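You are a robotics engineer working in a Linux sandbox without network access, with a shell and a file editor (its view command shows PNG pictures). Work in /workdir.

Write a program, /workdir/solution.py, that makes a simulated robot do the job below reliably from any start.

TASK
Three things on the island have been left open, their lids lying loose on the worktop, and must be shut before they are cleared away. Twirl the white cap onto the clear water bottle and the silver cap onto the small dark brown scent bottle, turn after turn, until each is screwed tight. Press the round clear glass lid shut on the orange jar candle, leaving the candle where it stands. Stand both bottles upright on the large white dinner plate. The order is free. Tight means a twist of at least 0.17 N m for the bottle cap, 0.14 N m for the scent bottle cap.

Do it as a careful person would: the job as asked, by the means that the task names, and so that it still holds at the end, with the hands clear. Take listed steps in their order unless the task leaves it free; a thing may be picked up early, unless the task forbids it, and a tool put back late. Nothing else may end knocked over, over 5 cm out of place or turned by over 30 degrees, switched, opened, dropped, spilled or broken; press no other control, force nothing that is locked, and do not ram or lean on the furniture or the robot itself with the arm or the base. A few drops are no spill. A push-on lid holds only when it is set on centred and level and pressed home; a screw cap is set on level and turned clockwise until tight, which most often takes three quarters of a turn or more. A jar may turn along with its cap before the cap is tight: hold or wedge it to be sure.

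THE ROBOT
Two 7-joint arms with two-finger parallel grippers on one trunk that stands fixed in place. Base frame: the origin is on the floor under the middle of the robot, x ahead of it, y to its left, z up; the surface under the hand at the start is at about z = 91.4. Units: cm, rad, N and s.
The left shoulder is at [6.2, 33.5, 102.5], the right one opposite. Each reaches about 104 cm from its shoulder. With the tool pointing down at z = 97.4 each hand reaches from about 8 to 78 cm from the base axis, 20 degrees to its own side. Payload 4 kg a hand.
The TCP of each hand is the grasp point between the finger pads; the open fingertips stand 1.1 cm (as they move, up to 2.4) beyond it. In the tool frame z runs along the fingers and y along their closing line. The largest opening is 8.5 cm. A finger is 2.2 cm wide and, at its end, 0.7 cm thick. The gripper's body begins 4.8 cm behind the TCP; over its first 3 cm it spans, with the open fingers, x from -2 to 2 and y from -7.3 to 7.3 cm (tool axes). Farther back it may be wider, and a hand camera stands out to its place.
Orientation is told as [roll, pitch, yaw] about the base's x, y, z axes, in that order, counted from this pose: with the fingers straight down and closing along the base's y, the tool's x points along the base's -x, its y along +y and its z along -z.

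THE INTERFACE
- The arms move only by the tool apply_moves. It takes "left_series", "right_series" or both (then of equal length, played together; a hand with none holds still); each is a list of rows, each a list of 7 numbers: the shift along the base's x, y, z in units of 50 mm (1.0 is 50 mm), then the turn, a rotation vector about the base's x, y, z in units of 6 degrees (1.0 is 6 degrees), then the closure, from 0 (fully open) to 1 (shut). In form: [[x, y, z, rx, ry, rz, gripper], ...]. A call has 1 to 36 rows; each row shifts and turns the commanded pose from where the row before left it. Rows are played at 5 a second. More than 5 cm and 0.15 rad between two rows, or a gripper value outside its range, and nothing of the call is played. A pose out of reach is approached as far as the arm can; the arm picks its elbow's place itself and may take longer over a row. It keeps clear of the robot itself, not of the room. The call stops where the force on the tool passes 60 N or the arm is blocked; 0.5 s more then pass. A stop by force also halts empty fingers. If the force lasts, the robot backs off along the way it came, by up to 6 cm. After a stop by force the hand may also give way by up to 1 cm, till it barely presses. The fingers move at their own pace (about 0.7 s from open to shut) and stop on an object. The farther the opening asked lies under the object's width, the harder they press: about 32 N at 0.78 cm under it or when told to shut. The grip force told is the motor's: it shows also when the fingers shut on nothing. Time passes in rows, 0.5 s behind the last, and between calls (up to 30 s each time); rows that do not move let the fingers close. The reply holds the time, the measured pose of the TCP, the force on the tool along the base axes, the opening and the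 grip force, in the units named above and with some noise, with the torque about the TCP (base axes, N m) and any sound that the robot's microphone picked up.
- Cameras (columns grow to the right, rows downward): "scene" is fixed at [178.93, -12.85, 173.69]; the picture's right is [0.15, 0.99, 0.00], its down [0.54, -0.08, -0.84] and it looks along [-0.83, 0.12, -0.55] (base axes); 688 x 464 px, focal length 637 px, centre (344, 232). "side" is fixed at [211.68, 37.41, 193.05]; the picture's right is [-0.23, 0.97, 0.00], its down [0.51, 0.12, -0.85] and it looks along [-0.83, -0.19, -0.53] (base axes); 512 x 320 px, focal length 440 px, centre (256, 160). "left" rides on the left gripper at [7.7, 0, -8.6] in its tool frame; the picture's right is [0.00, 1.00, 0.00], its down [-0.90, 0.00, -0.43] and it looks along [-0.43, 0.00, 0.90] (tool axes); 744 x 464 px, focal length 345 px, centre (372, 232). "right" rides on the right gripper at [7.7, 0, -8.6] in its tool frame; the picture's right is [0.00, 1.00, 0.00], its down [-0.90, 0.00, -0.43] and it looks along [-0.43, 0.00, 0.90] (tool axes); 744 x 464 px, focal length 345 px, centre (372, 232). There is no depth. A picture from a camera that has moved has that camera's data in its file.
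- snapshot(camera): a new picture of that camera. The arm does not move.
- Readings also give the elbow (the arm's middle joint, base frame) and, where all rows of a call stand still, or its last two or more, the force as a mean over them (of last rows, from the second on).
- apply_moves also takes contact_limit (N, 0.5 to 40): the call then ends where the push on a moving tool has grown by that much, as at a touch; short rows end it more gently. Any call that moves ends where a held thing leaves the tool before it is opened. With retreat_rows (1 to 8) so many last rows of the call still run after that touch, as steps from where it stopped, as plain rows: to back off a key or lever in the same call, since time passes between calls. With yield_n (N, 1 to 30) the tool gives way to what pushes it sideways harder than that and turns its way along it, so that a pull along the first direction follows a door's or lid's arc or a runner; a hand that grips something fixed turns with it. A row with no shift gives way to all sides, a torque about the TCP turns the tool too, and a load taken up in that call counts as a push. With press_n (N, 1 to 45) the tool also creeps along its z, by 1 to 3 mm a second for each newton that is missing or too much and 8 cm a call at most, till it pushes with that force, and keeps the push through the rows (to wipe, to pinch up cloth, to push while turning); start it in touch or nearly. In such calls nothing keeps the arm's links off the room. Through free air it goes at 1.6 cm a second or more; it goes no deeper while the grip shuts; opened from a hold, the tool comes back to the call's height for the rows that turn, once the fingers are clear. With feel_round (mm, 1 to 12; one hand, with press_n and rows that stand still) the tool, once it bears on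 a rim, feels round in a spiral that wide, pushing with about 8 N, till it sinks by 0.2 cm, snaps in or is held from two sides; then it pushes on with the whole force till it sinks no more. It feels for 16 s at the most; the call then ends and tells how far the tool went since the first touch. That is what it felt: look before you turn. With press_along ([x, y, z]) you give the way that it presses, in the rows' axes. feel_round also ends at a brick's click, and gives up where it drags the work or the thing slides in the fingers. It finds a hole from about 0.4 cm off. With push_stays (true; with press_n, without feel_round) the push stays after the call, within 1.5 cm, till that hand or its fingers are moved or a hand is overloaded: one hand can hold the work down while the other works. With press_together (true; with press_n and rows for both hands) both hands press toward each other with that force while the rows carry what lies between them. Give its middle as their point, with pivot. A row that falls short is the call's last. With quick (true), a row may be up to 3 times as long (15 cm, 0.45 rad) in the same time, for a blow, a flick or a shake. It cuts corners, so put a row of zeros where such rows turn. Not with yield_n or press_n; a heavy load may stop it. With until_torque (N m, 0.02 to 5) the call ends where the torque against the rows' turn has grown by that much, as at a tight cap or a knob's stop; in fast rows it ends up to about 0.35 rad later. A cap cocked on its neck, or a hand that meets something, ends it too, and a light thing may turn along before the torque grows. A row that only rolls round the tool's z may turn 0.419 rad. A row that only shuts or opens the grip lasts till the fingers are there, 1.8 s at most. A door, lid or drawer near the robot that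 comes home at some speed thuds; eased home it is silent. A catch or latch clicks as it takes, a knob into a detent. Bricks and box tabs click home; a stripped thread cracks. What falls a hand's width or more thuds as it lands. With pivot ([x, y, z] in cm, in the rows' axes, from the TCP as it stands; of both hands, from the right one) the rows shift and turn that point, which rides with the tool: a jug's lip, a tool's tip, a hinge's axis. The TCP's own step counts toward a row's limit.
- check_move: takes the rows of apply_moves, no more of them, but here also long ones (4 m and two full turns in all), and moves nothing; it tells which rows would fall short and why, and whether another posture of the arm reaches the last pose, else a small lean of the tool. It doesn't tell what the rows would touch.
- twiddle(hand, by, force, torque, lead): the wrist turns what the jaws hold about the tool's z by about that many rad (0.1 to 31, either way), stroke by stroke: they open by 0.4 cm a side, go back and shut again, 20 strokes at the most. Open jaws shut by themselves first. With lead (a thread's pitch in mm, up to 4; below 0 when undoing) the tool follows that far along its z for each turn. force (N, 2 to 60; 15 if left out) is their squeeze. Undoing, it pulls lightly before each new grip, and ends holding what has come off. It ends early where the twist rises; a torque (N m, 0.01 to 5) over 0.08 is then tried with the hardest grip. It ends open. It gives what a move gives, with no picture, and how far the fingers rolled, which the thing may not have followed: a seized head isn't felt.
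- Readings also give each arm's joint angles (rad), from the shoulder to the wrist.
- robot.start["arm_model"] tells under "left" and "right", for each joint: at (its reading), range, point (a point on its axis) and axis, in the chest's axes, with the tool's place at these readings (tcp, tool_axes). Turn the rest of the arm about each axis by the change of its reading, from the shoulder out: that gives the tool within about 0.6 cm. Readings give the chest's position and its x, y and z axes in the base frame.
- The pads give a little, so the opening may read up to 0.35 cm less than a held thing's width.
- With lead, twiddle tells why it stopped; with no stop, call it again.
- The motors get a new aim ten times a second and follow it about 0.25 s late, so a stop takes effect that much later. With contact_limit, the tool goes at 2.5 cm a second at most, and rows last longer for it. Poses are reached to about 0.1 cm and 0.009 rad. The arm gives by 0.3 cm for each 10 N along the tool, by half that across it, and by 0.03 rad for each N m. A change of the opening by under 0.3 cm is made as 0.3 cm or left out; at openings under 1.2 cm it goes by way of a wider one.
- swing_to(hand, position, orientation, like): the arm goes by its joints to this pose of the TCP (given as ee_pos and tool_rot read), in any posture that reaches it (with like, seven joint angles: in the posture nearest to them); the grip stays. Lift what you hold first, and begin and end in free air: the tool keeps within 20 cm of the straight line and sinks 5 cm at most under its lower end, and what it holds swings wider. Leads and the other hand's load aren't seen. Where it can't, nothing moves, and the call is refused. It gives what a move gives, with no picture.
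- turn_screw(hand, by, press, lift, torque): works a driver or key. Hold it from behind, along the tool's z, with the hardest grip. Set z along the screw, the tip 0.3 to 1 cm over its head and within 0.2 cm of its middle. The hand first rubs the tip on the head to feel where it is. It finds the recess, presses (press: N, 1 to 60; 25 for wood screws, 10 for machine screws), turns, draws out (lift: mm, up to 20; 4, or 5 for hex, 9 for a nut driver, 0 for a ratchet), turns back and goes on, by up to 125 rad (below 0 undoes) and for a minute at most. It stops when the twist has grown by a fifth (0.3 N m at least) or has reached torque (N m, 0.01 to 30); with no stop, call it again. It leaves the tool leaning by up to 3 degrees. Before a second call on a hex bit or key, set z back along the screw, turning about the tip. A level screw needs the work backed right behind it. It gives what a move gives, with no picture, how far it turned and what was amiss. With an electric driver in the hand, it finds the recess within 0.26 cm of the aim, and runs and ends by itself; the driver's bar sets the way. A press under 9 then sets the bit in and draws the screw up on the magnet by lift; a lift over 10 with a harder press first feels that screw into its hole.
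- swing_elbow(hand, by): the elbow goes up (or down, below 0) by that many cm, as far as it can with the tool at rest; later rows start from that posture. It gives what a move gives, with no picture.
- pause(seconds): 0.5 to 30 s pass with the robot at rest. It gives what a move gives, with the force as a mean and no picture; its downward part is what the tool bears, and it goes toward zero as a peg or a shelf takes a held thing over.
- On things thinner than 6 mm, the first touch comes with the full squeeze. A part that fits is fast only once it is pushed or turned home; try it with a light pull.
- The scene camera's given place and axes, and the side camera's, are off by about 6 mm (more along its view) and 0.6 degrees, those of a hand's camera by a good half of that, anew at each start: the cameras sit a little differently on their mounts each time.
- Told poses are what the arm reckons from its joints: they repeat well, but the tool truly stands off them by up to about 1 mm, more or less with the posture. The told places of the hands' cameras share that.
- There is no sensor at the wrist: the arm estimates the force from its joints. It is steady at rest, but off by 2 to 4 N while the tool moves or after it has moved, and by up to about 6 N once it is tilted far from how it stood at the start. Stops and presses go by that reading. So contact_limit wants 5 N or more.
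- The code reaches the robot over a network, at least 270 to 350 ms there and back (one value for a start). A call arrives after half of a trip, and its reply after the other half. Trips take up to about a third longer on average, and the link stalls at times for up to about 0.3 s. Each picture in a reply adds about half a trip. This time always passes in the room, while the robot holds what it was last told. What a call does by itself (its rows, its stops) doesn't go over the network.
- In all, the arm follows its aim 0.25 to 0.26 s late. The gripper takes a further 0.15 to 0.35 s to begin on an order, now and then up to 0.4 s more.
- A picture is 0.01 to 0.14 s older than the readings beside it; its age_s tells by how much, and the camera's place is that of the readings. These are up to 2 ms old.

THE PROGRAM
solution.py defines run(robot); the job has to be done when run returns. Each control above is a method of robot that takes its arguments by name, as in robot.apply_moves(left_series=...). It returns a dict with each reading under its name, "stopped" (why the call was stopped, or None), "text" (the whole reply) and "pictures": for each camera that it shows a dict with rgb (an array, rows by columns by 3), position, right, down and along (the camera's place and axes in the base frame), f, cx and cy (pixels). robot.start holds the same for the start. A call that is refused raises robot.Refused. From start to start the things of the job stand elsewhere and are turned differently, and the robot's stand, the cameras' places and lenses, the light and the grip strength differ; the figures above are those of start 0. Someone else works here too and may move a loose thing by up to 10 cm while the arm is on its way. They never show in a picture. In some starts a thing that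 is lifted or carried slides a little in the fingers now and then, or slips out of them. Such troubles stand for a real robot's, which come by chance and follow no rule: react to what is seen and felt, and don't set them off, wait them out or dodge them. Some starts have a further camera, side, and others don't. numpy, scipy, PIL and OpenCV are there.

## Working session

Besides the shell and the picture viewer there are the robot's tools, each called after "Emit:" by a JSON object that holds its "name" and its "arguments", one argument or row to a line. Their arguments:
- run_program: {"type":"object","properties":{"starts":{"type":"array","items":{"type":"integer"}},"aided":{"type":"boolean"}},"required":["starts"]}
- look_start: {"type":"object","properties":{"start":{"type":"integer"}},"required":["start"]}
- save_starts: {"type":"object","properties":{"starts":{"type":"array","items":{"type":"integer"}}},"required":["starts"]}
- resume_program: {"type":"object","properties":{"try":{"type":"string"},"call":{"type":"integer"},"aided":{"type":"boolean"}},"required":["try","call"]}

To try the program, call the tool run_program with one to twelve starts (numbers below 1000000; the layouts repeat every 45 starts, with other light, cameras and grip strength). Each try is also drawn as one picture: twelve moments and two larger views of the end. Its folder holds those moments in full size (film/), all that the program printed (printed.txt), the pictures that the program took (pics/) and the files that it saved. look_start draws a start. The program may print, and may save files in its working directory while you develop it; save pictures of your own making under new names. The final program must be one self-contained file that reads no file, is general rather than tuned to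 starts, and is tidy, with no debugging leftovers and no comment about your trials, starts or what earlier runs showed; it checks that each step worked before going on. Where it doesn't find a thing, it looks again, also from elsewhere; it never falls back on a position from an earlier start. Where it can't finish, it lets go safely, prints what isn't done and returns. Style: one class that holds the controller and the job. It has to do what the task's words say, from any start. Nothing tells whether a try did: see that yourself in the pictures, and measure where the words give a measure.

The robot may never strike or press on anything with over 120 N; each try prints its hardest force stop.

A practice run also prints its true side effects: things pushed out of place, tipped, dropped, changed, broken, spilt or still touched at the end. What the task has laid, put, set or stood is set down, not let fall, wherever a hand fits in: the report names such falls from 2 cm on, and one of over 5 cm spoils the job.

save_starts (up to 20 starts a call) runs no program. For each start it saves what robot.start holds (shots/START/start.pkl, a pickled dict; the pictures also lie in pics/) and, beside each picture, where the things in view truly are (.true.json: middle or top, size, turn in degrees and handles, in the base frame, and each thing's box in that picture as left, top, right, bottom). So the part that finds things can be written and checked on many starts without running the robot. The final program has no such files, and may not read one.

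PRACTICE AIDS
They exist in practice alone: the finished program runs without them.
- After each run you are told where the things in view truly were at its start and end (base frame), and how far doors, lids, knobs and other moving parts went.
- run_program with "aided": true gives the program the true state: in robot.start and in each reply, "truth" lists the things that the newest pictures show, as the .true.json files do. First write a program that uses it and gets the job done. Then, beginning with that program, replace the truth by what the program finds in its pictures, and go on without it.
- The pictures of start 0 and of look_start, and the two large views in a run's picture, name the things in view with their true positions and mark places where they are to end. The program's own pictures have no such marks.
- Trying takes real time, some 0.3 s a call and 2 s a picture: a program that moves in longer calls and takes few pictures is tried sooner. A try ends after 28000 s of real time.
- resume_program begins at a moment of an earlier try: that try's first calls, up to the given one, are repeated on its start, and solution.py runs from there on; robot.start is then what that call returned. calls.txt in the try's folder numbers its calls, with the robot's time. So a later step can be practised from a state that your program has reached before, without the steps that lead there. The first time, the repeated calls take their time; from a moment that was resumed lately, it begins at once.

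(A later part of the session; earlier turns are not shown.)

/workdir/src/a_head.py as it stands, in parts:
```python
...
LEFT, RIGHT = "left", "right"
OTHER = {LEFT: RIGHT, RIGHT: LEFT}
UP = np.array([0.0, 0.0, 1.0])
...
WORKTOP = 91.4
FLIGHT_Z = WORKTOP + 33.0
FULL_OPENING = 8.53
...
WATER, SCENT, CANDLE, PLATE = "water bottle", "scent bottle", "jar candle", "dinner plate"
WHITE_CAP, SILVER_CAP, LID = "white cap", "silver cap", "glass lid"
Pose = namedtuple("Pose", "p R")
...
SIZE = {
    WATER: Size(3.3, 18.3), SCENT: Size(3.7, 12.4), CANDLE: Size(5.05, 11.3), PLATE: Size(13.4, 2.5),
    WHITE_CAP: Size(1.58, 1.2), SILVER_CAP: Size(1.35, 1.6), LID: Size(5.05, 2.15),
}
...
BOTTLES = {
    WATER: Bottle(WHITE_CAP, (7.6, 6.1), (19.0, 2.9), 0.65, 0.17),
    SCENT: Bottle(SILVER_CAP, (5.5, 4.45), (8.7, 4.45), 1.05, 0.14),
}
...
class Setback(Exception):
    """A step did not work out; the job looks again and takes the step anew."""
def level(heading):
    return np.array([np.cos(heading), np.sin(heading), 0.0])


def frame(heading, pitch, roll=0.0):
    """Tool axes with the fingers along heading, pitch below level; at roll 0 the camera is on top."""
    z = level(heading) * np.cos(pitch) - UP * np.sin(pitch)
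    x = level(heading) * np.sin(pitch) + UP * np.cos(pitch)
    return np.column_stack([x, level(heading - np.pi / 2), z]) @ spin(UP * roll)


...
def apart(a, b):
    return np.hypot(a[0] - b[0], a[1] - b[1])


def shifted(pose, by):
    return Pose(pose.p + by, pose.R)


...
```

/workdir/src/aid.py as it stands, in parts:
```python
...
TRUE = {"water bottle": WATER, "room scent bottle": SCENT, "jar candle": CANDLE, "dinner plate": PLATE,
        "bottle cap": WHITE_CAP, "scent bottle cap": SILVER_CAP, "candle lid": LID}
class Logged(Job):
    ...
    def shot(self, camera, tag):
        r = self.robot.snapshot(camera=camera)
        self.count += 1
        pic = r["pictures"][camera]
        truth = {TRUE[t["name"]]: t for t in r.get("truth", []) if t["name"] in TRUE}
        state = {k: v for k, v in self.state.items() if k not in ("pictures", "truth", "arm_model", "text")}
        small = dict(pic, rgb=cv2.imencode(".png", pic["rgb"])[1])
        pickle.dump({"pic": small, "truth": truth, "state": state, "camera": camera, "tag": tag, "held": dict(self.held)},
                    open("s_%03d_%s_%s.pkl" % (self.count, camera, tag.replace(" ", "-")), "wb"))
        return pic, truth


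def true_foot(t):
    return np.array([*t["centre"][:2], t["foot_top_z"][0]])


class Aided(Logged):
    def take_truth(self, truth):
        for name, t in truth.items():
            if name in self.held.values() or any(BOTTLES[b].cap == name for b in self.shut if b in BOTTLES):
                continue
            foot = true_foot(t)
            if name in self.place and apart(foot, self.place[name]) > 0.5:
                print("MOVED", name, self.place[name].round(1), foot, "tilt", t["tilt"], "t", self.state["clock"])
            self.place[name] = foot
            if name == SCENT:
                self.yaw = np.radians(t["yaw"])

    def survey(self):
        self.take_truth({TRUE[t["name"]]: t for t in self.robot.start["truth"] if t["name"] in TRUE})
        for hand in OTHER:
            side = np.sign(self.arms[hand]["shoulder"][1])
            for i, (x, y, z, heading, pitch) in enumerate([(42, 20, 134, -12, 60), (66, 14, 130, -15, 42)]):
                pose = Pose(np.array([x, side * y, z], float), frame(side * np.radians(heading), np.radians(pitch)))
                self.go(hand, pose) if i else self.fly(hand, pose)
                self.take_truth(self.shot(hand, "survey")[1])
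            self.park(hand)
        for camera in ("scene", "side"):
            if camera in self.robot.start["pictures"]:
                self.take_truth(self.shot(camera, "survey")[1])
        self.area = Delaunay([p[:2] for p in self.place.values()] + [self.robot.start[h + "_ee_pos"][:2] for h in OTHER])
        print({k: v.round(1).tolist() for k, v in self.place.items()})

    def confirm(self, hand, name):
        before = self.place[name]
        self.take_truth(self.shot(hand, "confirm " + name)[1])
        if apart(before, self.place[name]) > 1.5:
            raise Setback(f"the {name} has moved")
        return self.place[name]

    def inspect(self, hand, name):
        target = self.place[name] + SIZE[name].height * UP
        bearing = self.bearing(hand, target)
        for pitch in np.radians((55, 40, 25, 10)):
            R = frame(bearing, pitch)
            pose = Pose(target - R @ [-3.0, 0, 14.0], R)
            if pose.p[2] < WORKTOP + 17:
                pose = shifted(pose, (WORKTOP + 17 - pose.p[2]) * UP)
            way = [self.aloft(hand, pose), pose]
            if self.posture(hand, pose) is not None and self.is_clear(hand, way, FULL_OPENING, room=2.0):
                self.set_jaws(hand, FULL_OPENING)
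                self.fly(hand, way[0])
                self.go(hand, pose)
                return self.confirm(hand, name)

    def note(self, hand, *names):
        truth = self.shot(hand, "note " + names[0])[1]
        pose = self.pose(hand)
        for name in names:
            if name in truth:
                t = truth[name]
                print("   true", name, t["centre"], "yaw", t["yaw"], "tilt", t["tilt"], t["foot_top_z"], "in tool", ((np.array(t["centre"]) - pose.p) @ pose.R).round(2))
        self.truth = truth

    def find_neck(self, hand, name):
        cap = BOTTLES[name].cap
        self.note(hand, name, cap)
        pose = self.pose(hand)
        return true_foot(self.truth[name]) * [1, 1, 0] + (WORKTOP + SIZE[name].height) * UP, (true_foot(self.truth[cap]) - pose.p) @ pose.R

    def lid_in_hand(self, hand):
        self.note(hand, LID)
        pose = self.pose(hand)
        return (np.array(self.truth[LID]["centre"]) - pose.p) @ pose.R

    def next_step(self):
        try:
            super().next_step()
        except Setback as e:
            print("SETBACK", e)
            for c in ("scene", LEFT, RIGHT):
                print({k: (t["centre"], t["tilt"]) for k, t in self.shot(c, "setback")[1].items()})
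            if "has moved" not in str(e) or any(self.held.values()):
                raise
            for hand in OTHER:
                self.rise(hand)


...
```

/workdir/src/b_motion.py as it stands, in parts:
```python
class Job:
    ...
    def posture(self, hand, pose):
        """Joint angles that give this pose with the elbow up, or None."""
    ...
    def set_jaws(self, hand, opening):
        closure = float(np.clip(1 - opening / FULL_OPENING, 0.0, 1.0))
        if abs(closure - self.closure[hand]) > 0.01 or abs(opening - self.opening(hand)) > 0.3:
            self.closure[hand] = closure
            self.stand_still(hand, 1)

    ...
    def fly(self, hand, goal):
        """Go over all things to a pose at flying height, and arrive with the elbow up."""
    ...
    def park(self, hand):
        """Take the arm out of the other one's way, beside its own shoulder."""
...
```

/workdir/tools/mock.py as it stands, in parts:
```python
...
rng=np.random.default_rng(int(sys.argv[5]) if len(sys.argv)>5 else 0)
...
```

```bash
cd /workdir; python3 - <<'E'
s=open('src/aid.py').read()
a=s.index("class Aided")
s=s[:a]+'''class Aided(Logged):
    def take_truth(self, truth):
        moved = []
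        for name, t in truth.items():
            if name in [h[0] for h in self.held.values() if h] or any(BOTTLES[b].cap == name for b in self.shut if b in BOTTLES):
                continue
            foot = true_foot(t)
            if name in self.place and (apart(foot, self.place[name]) > 0.7 or t["tilt"] > 5):
                print("MOVED", name, self.place[name].round(1), foot, "tilt", t["tilt"], "t", self.state["clock"])
                if apart(foot, self.place[name]) > 1.5:
                    moved.append(name)
            if t["tilt"] > 30:
                raise RuntimeError("toppled " + name)
            self.place[name] = foot
            if name == SCENT:
                self.yaw = np.radians(t["yaw"])
        return moved

    def survey(self):
        first = self.area is None
        if first:
            self.rng = np.random.default_rng(int(abs(self.robot.start["pictures"]["scene"]["position"][0]) * 100))
            self.take_truth({TRUE[t["name"]]: t for t in self.robot.start["truth"] if t["name"] in TRUE})
            pickle.dump({c: dict(p, rgb=cv2.imencode(".png", p["rgb"])[1]) for c, p in self.robot.start["pictures"].items()}, open("start_pics.pkl", "wb"))
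            pickle.dump({k: v for k, v in self.robot.start.items() if k != "pictures"}, open("start_state.pkl", "wb"))
        for hand in OTHER:
            side = np.sign(self.arms[hand]["shoulder"][1])
            for i, (x, y, z, heading, pitch) in enumerate([(42, 18, 134, -14, 62), (68, 12, 131, -14, 45)]):
                pose = Pose(np.array([x, side * y, z], float), frame(side * np.radians(heading), np.radians(pitch)))
                self.fly(hand, pose)
                self.set_jaws(hand, FULL_OPENING)
                self.take_truth(self.shot(hand, "survey")[1])
            if hand == LEFT:
                self.park(hand)
        for camera in ("scene", "side"):
            if camera in self.robot.start["pictures"]:
                self.take_truth(self.shot(camera, "survey")[1])
        if first:
            self.area = Delaunay([p[:2] for p in self.place.values()] + [self.robot.start[h + "_ee_pos"][:2] for h in OTHER])
        print({k: v.round(1).tolist() for k, v in self.place.items()})

    def watch(self, hand):
        moved = self.take_truth(self.shot(hand, "watch")[1]) + self.take_truth(self.shot("scene", "watch")[1])
        if moved:
            raise Setback(f"{moved} has moved")

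    def confirm(self, hand, name):
        moved = self.take_truth(self.shot(hand, "confirm " + name)[1])
        if moved:
            raise Setback(f"{moved} has moved")
        return self.place[name]

    def inspect(self, hand, name):
        target = self.place[name] + SIZE[name].height * UP
        bearing = self.bearing(hand, target)
        for pitch in np.radians((55, 40, 25, 10)):
            R = frame(bearing, pitch)
            pose = Pose(target - R @ [-3.0, 0, 14.0], R)
            pose = shifted(pose, max(FLIGHT_Z - 3 - pose.p[2], 0) * UP)
            if self.posture(hand, pose) is not None:
                self.fly(hand, pose)
                self.set_jaws(hand, FULL_OPENING)
                return self.confirm(hand, name)

    def note(self, hand, *names):
        truth = self.shot(hand, "note " + names[0])[1]
        pose = self.pose(hand)
        for name in names:
            if name in truth:
                t = truth[name]
                print("   true", name, t["centre"], "yaw", t["yaw"], "tilt", t["tilt"], t["foot_top_z"], "in tool", ((np.array(t["centre"]) - pose.p) @ pose.R).round(2).tolist())
        self.truth = truth

    def slide(self, hand, name):
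        self.note(hand, name)
        if name not in self.truth:
            return 0.0
        slide = self.place[name][2] - true_foot(self.truth[name])[2]
        if abs(slide) > 0.4 or self.truth[name]["tilt"] > 3:
            print("SLIDE", name, round(slide, 2), self.truth[name]["tilt"])
        return slide if name in BOTTLES and name in self.shut else 0.0

    tried = ()

    def find_neck(self, hand, name):
        cap = BOTTLES[name].cap
        self.note(hand, name, cap)
        pose = self.pose(hand)
        miss = level(self.rng.uniform(0, 7)) * self.rng.uniform(0.12, 0.35) * (name not in self.tried)
        self.tried += (name,)
        print("MISS", miss.round(2))
        return miss + true_foot(self.truth[name]) * [1, 1, 0] + (WORKTOP + SIZE[name].height) * UP, (true_foot(self.truth[cap]) - pose.p) @ pose.R

    def lid_in_hand(self, hand):
        self.note(hand, LID)
        pose = self.pose(hand)
        miss = level(self.rng.uniform(0, 7)) * self.rng.uniform(0.2, 0.55)
        print("MISS", (miss @ pose.R).round(2))
        return (np.array(self.truth[LID]["centre"]) + miss - 1.07 * UP - pose.p) @ pose.R


def run(robot):
    job = Aided(robot)
    try:
        job.run()
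    except (Setback, RuntimeError) as e:
        print("GAVE UP", e)
        for c in ("scene", LEFT, RIGHT):
            print({k: (t["centre"], t["tilt"]) for k, t in job.shot(c, "setback")[1].items()})
    print("\\n" * 1500)
'''
s=s.replace('''"held": dict(self.held)},''','''"held": dict(self.held), "place": dict(self.place), "shut": set(self.shut)},''')
open('src/aid.py','w').write(s)
E
sed -i 's/    print("\\n" \* 1500)/    print(" " * 3000 + "end")/' src/aid.py; tail -3 src/aid.py
cat src/a_head.py src/b_motion.py src/d_plan.py src/e_job.py src/aid.py > solution.py; python3 -m pyflakes solution.py 2>&1 | head
```

```text
        for c in ("scene", LEFT, RIGHT):
            print({k: (t["centre"], t["tilt"]) for k, t in job.shot(c, "setback")[1].items()})
    print(" " * 3000 + "end")
python3.13: No module named pyflakes
```

Emit:
{"name": "run_program", "arguments": {
  "starts": [1,9,6,20,22,41],
  "aided": true
}}

```text
start 1: the program ran to its end; ended at 451 s after 197 calls; force stops 0; side effects: jar candle was pushed out of place; picture: runs/012_start1/film.png
truly, at the start (base frame, cm): room scent bottle middle [28.1, 23.3, 97.6], turned 45.0 degrees; jar candle middle [44.6, 6.9, 97.1], turned 172.0 degrees; dinner plate middle [67.0, 17.5, 92.6], turned -4.0 degrees; water bottle middle [38.6, -21.1, 100.5], turned 159.0 degrees; scent bottle cap middle [24.6, 15.0, 92.2], turned -90.0 degrees; bottle cap middle [24.6, -25.0, 92.0], turned -90.0 degrees
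truly, at the end (base frame, cm): room scent bottle middle [64.5, 20.9, 98.2], turned 169.0 degrees; jar candle middle [47.0, 11.5, 97.1], turned -148.0 degrees; dinner plate middle [67.0, 17.5, 92.6], turned -4.0 degrees; water bottle middle [70.3, 15.6, 101.2], turned -151.0 degrees; candle lid middle [47.0, 11.5, 102.8], turned -22.0 degrees; bottle cap middle [70.3, 15.6, 110.0], turned 167.0 degrees; scent bottle cap middle [64.5, 20.9, 103.9], turned -166.0 degrees; spray button middle [56.4, -73.3, 115.6], slid to -0.0 (shut 0.0, open 0.3); spray head middle [58.3, -74.4, 115.0], slid to -0.0 (shut 0.0, open 7.0)
truly, parts that move: spray button slides from 0 (shut) to 3 (open) mm: -0 at the start, -0 to -0 on the way, -0 at the end; spray head slides from 0 (shut) to 70 (open) mm: -0 at the start, -0 to -0 on the way, -0 at the end
                                                                                                                                                                                                                                                                                                                                                                                                                                                                                                                                                                                                                                                                                                                                                                                                                                                                                                                                                                                                                                                                                                                                                                                                                                                                                                                                                                                                                                                                                                                                                                                                      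                                                                                                                                                                                                                                                                                                                                                                                                                                                                                                                                                                                                                                                                                                                                                                                                                                                                                                                                                                                          end

start 9: the program ran to its end; ended at 407 s after 193 calls; force stops 0; side effects: none; picture: runs/012_start9/film.png
truly, at the start (base frame, cm): room scent bottle middle [49.9, 0.7, 97.6], turned -135.0 degrees; jar candle middle [58.5, -15.4, 97.1], turned -58.0 degrees; dinner plate middle [81.7, 25.5, 92.6], turned 138.0 degrees; water bottle middle [48.7, -30.8, 100.5], turned 69.0 degrees; scent bottle cap middle [43.6, 20.0, 92.2], turned -90.0 degrees; bottle cap middle [43.6, -20.0, 92.0], turned -90.0 degrees
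truly, at the end (base frame, cm): room scent bottle middle [77.0, 25.8, 98.2], turned -140.0 degrees; jar candle middle [58.5, -15.5, 97.1], turned -58.0 degrees; dinner plate middle [81.7, 25.5, 92.6], turned 138.0 degrees; water bottle middle [84.8, 24.1, 101.2], turned 173.0 degrees; candle lid middle [58.5, -15.5, 102.8], turned -67.0 degrees
truly, parts that move: spray head slides from 0 (shut) to 70 (open) mm: -0 at the start, -0 to -0 on the way, -0 at the end; spray button slides from 0 (shut) to 3 (open) mm: -0 at the start, -0 to -0 on the way, -0 at the end
                                                                                                                                                                                                                                                                                                                                                                                                                                                                                                                                                                                                                                                                                                                                                                                                                                                                                                                                                                                                                                                                                                                                                                                                                                                                                                                                                                                                                                                                                                                                                                                                                                                                                                                                                                                                                                                                                             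                                                                                                                                                                                                                                                                                                                                                                                                                                                                                                                                                                                                                                                                                                   end

start 6: the program ran to its end; ended at 385 s after 176 calls; force stops 0; side effects: none; picture: runs/012_start6/film.png
truly, at the start (base frame, cm): room scent bottle middle [54.9, 20.1, 97.6], turned -124.0 degrees; jar candle middle [64.9, -22.3, 97.1], turned 163.0 degrees; dinner plate middle [96.4, 23.6, 92.6], turned 173.0 degrees; water bottle middle [49.5, -10.1, 100.5], turned 29.0 degrees; scent bottle cap middle [47.2, 15.0, 92.2], turned -90.0 degrees; bottle cap middle [47.2, -25.0, 92.0], turned -90.0 degrees
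truly, at the end (base frame, cm): room scent bottle middle [92.6, 23.6, 98.2], turned 174.0 degrees; jar candle middle [64.8, -22.3, 97.1], turned 163.0 degrees; dinner plate middle [96.4, 23.6, 92.6], turned 173.0 degrees; water bottle middle [100.2, 21.8, 101.2], turned 66.0 degrees; candle lid middle [64.8, -22.3, 102.8], turned -86.0 degrees
truly, parts that move: spray head slides from 0 (shut) to 70 (open) mm: -0 at the start, -0 to -0 on the way, -0 at the end; spray button slides from 0 (shut) to 3 (open) mm: -0 at the start, -0 to -0 on the way, -0 at the end
                                                                                                                                                                                                                                                                                                                                                                                                                                                                                                                                                                                                                                                                                                                                                                                                                                                                                                                                                                                                                                                                                                                                                                                                                                                                                                                                                                                                                                                                                                                                                                                                                                                                                                                                                                                                                                                                                              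                                                                                                                                                                                                                                                                                                                                                                                                                                                                                                                                                                                                                                                                                                  end

start 20: the program ran to its end; ended at 227 s after 104 calls; force stops 0; side effects: none; picture: runs/012_start20/film.png
truly, at the start (base frame, cm): room scent bottle middle [55.5, 0.2, 97.6], turned 66.0 degrees; jar candle middle [93.1, -4.4, 97.1], turned -59.0 degrees; dinner plate middle [82.6, 27.4, 92.6], turned 153.0 degrees; water bottle middle [58.4, 12.3, 100.5], turned 136.0 degrees; bottle cap middle [52.0, -18.9, 92.0], turned -90.0 degrees; scent bottle cap middle [52.0, 21.1, 92.2], turned -90.0 degrees
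truly, at the end (base frame, cm): room scent bottle middle [53.8, 3.0, 97.6], turned 148.0 degrees; jar candle middle [93.1, -4.4, 97.1], turned -59.0 degrees; dinner plate middle [82.6, 27.4, 92.6], turned 153.0 degrees; water bottle middle [86.8, 26.0, 101.2], turned 178.0 degrees; scent bottle cap middle [52.0, 21.1, 92.2], turned -90.0 degrees; bottle cap middle [86.8, 26.0, 110.0], turned 93.0 degrees; spray button middle [66.4, -73.3, 115.6], slid to -0.0 (shut 0.0, open 0.3); candle lid middle [80.0, -25.0, 92.5], turned -90.0 degrees; spray head middle [68.3, -74.4, 115.0], slid to -0.0 (shut 0.0, open 7.0)
truly, parts that move: spray button slides from 0 (shut) to 3 (open) mm: -0 at the start, -0 to -0 on the way, -0 at the end; spray head slides from 0 (shut) to 70 (open) mm: -0 at the start, -0 to -0 on the way, -0 at the end
                                                                                                                                                                                                                                                                                                                                                                                                                                                                                                                                                                                                                                                                                                                                                                                                                                                                                                                                                                                                                                                                                                                                                                                                                                                                                                                                                                                                                                                                                                                                                                                                           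                                                                                                                                                                                                                                                                                                                                                                                                                                                                                                                                                                                                                                                                                                                                                                                                                                                                                                                                                                                     end

start 22: the program ran to its end; ended at 421 s after 185 calls; force stops 0; side effects: none; picture: runs/012_start22/film.png
truly, at the start (base frame, cm): room scent bottle middle [38.7, 22.7, 97.6], turned 122.0 degrees; jar candle middle [86.3, -12.7, 97.1], turned 123.0 degrees; dinner plate middle [65.5, 18.2, 92.6], turned -50.0 degrees; water bottle middle [36.4, -1.0, 100.5], turned -166.0 degrees; scent bottle cap middle [40.1, 10.0, 92.2], turned -90.0 degrees; bottle cap middle [40.1, -30.0, 92.0], turned -90.0 degrees
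truly, at the end (base frame, cm): room scent bottle middle [61.5, 18.5, 98.2], turned 24.0 degrees; jar candle middle [86.3, -12.7, 97.1], turned 123.0 degrees; dinner plate middle [65.5, 18.2, 92.6], turned -50.0 degrees; water bottle middle [69.1, 16.4, 101.2], turned -87.0 degrees; candle lid middle [86.3, -12.7, 102.7], turned -81.0 degrees; bottle cap middle [69.1, 16.4, 110.0], turned 122.0 degrees; scent bottle cap middle [61.5, 18.5, 103.9], turned -176.0 degrees
truly, parts that move: spray button slides from 0 (shut) to 3 (open) mm: -0 at the start, -0 to -0 on the way, -0 at the end; spray head slides from 0 (shut) to 70 (open) mm: -0 at the start, -0 to -0 on the way, -0 at the end
                                                                                                                                                                                                                                                                                                                                                                                                                                                                                                                                                                                                                                                                                                                                                                                                                                                                                                                                                                                                                                                                                                                                                                                                                                                                                                                                                                                                                                                                                                                                                                                                                                                                                                                                                              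                                                                                                                                                                                                                                                                                                                                                                                                                                                                                                                                                                                                                                                                                                                                                                                                                                  end

start 41: the program ran to its end; ended at 362 s after 173 calls; force stops 0; side effects: none; picture: runs/012_start41/film.png
truly, at the start (base frame, cm): room scent bottle middle [29.7, -3.3, 97.6], turned 169.0 degrees; jar candle middle [69.5, -10.1, 97.1], turned -138.0 degrees; dinner plate middle [71.0, 20.9, 92.6], turned -128.0 degrees; water bottle middle [36.0, -25.5, 100.5], turned -26.0 degrees; scent bottle cap middle [27.9, 10.0, 92.2], turned -90.0 degrees; bottle cap middle [27.9, -30.0, 92.0], turned -90.0 degrees
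truly, at the end (base frame, cm): room scent bottle middle [66.7, 21.2, 98.2], turned 113.0 degrees; jar candle middle [69.5, -10.1, 97.1], turned -138.0 degrees; dinner plate middle [71.0, 20.9, 92.6], turned -128.0 degrees; water bottle middle [74.3, 19.2, 101.2], turned 66.0 degrees; candle lid middle [69.5, -10.1, 102.7], turned -75.0 degrees; bottle cap middle [74.3, 19.2, 110.0], turned -141.0 degrees; scent bottle cap middle [66.7, 21.2, 103.9], turned -94.0 degrees
truly, parts that move: spray button slides from 0 (shut) to 3 (open) mm: -0 at the start, -0 to -0 on the way, -0 at the end; spray head slides from 0 (shut) to 70 (open) mm: -0 at the start, -0 to -0 on the way, -0 at the end
                                                                                                                                                                                                                                                                                                                                                                                                                                                                                                                                                                                                                                                                                                                                                                                                                                                                                                                                                                                                                                                                                                                                                                                                                                                                                                                                                                                                                                                                                                                                                                                                                                                                                                                                                            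                                                                                                                                                                                                                                                                                                                                                                                                                                                                                                                                                                                                                                                                                                                                                                                                                                    end
```

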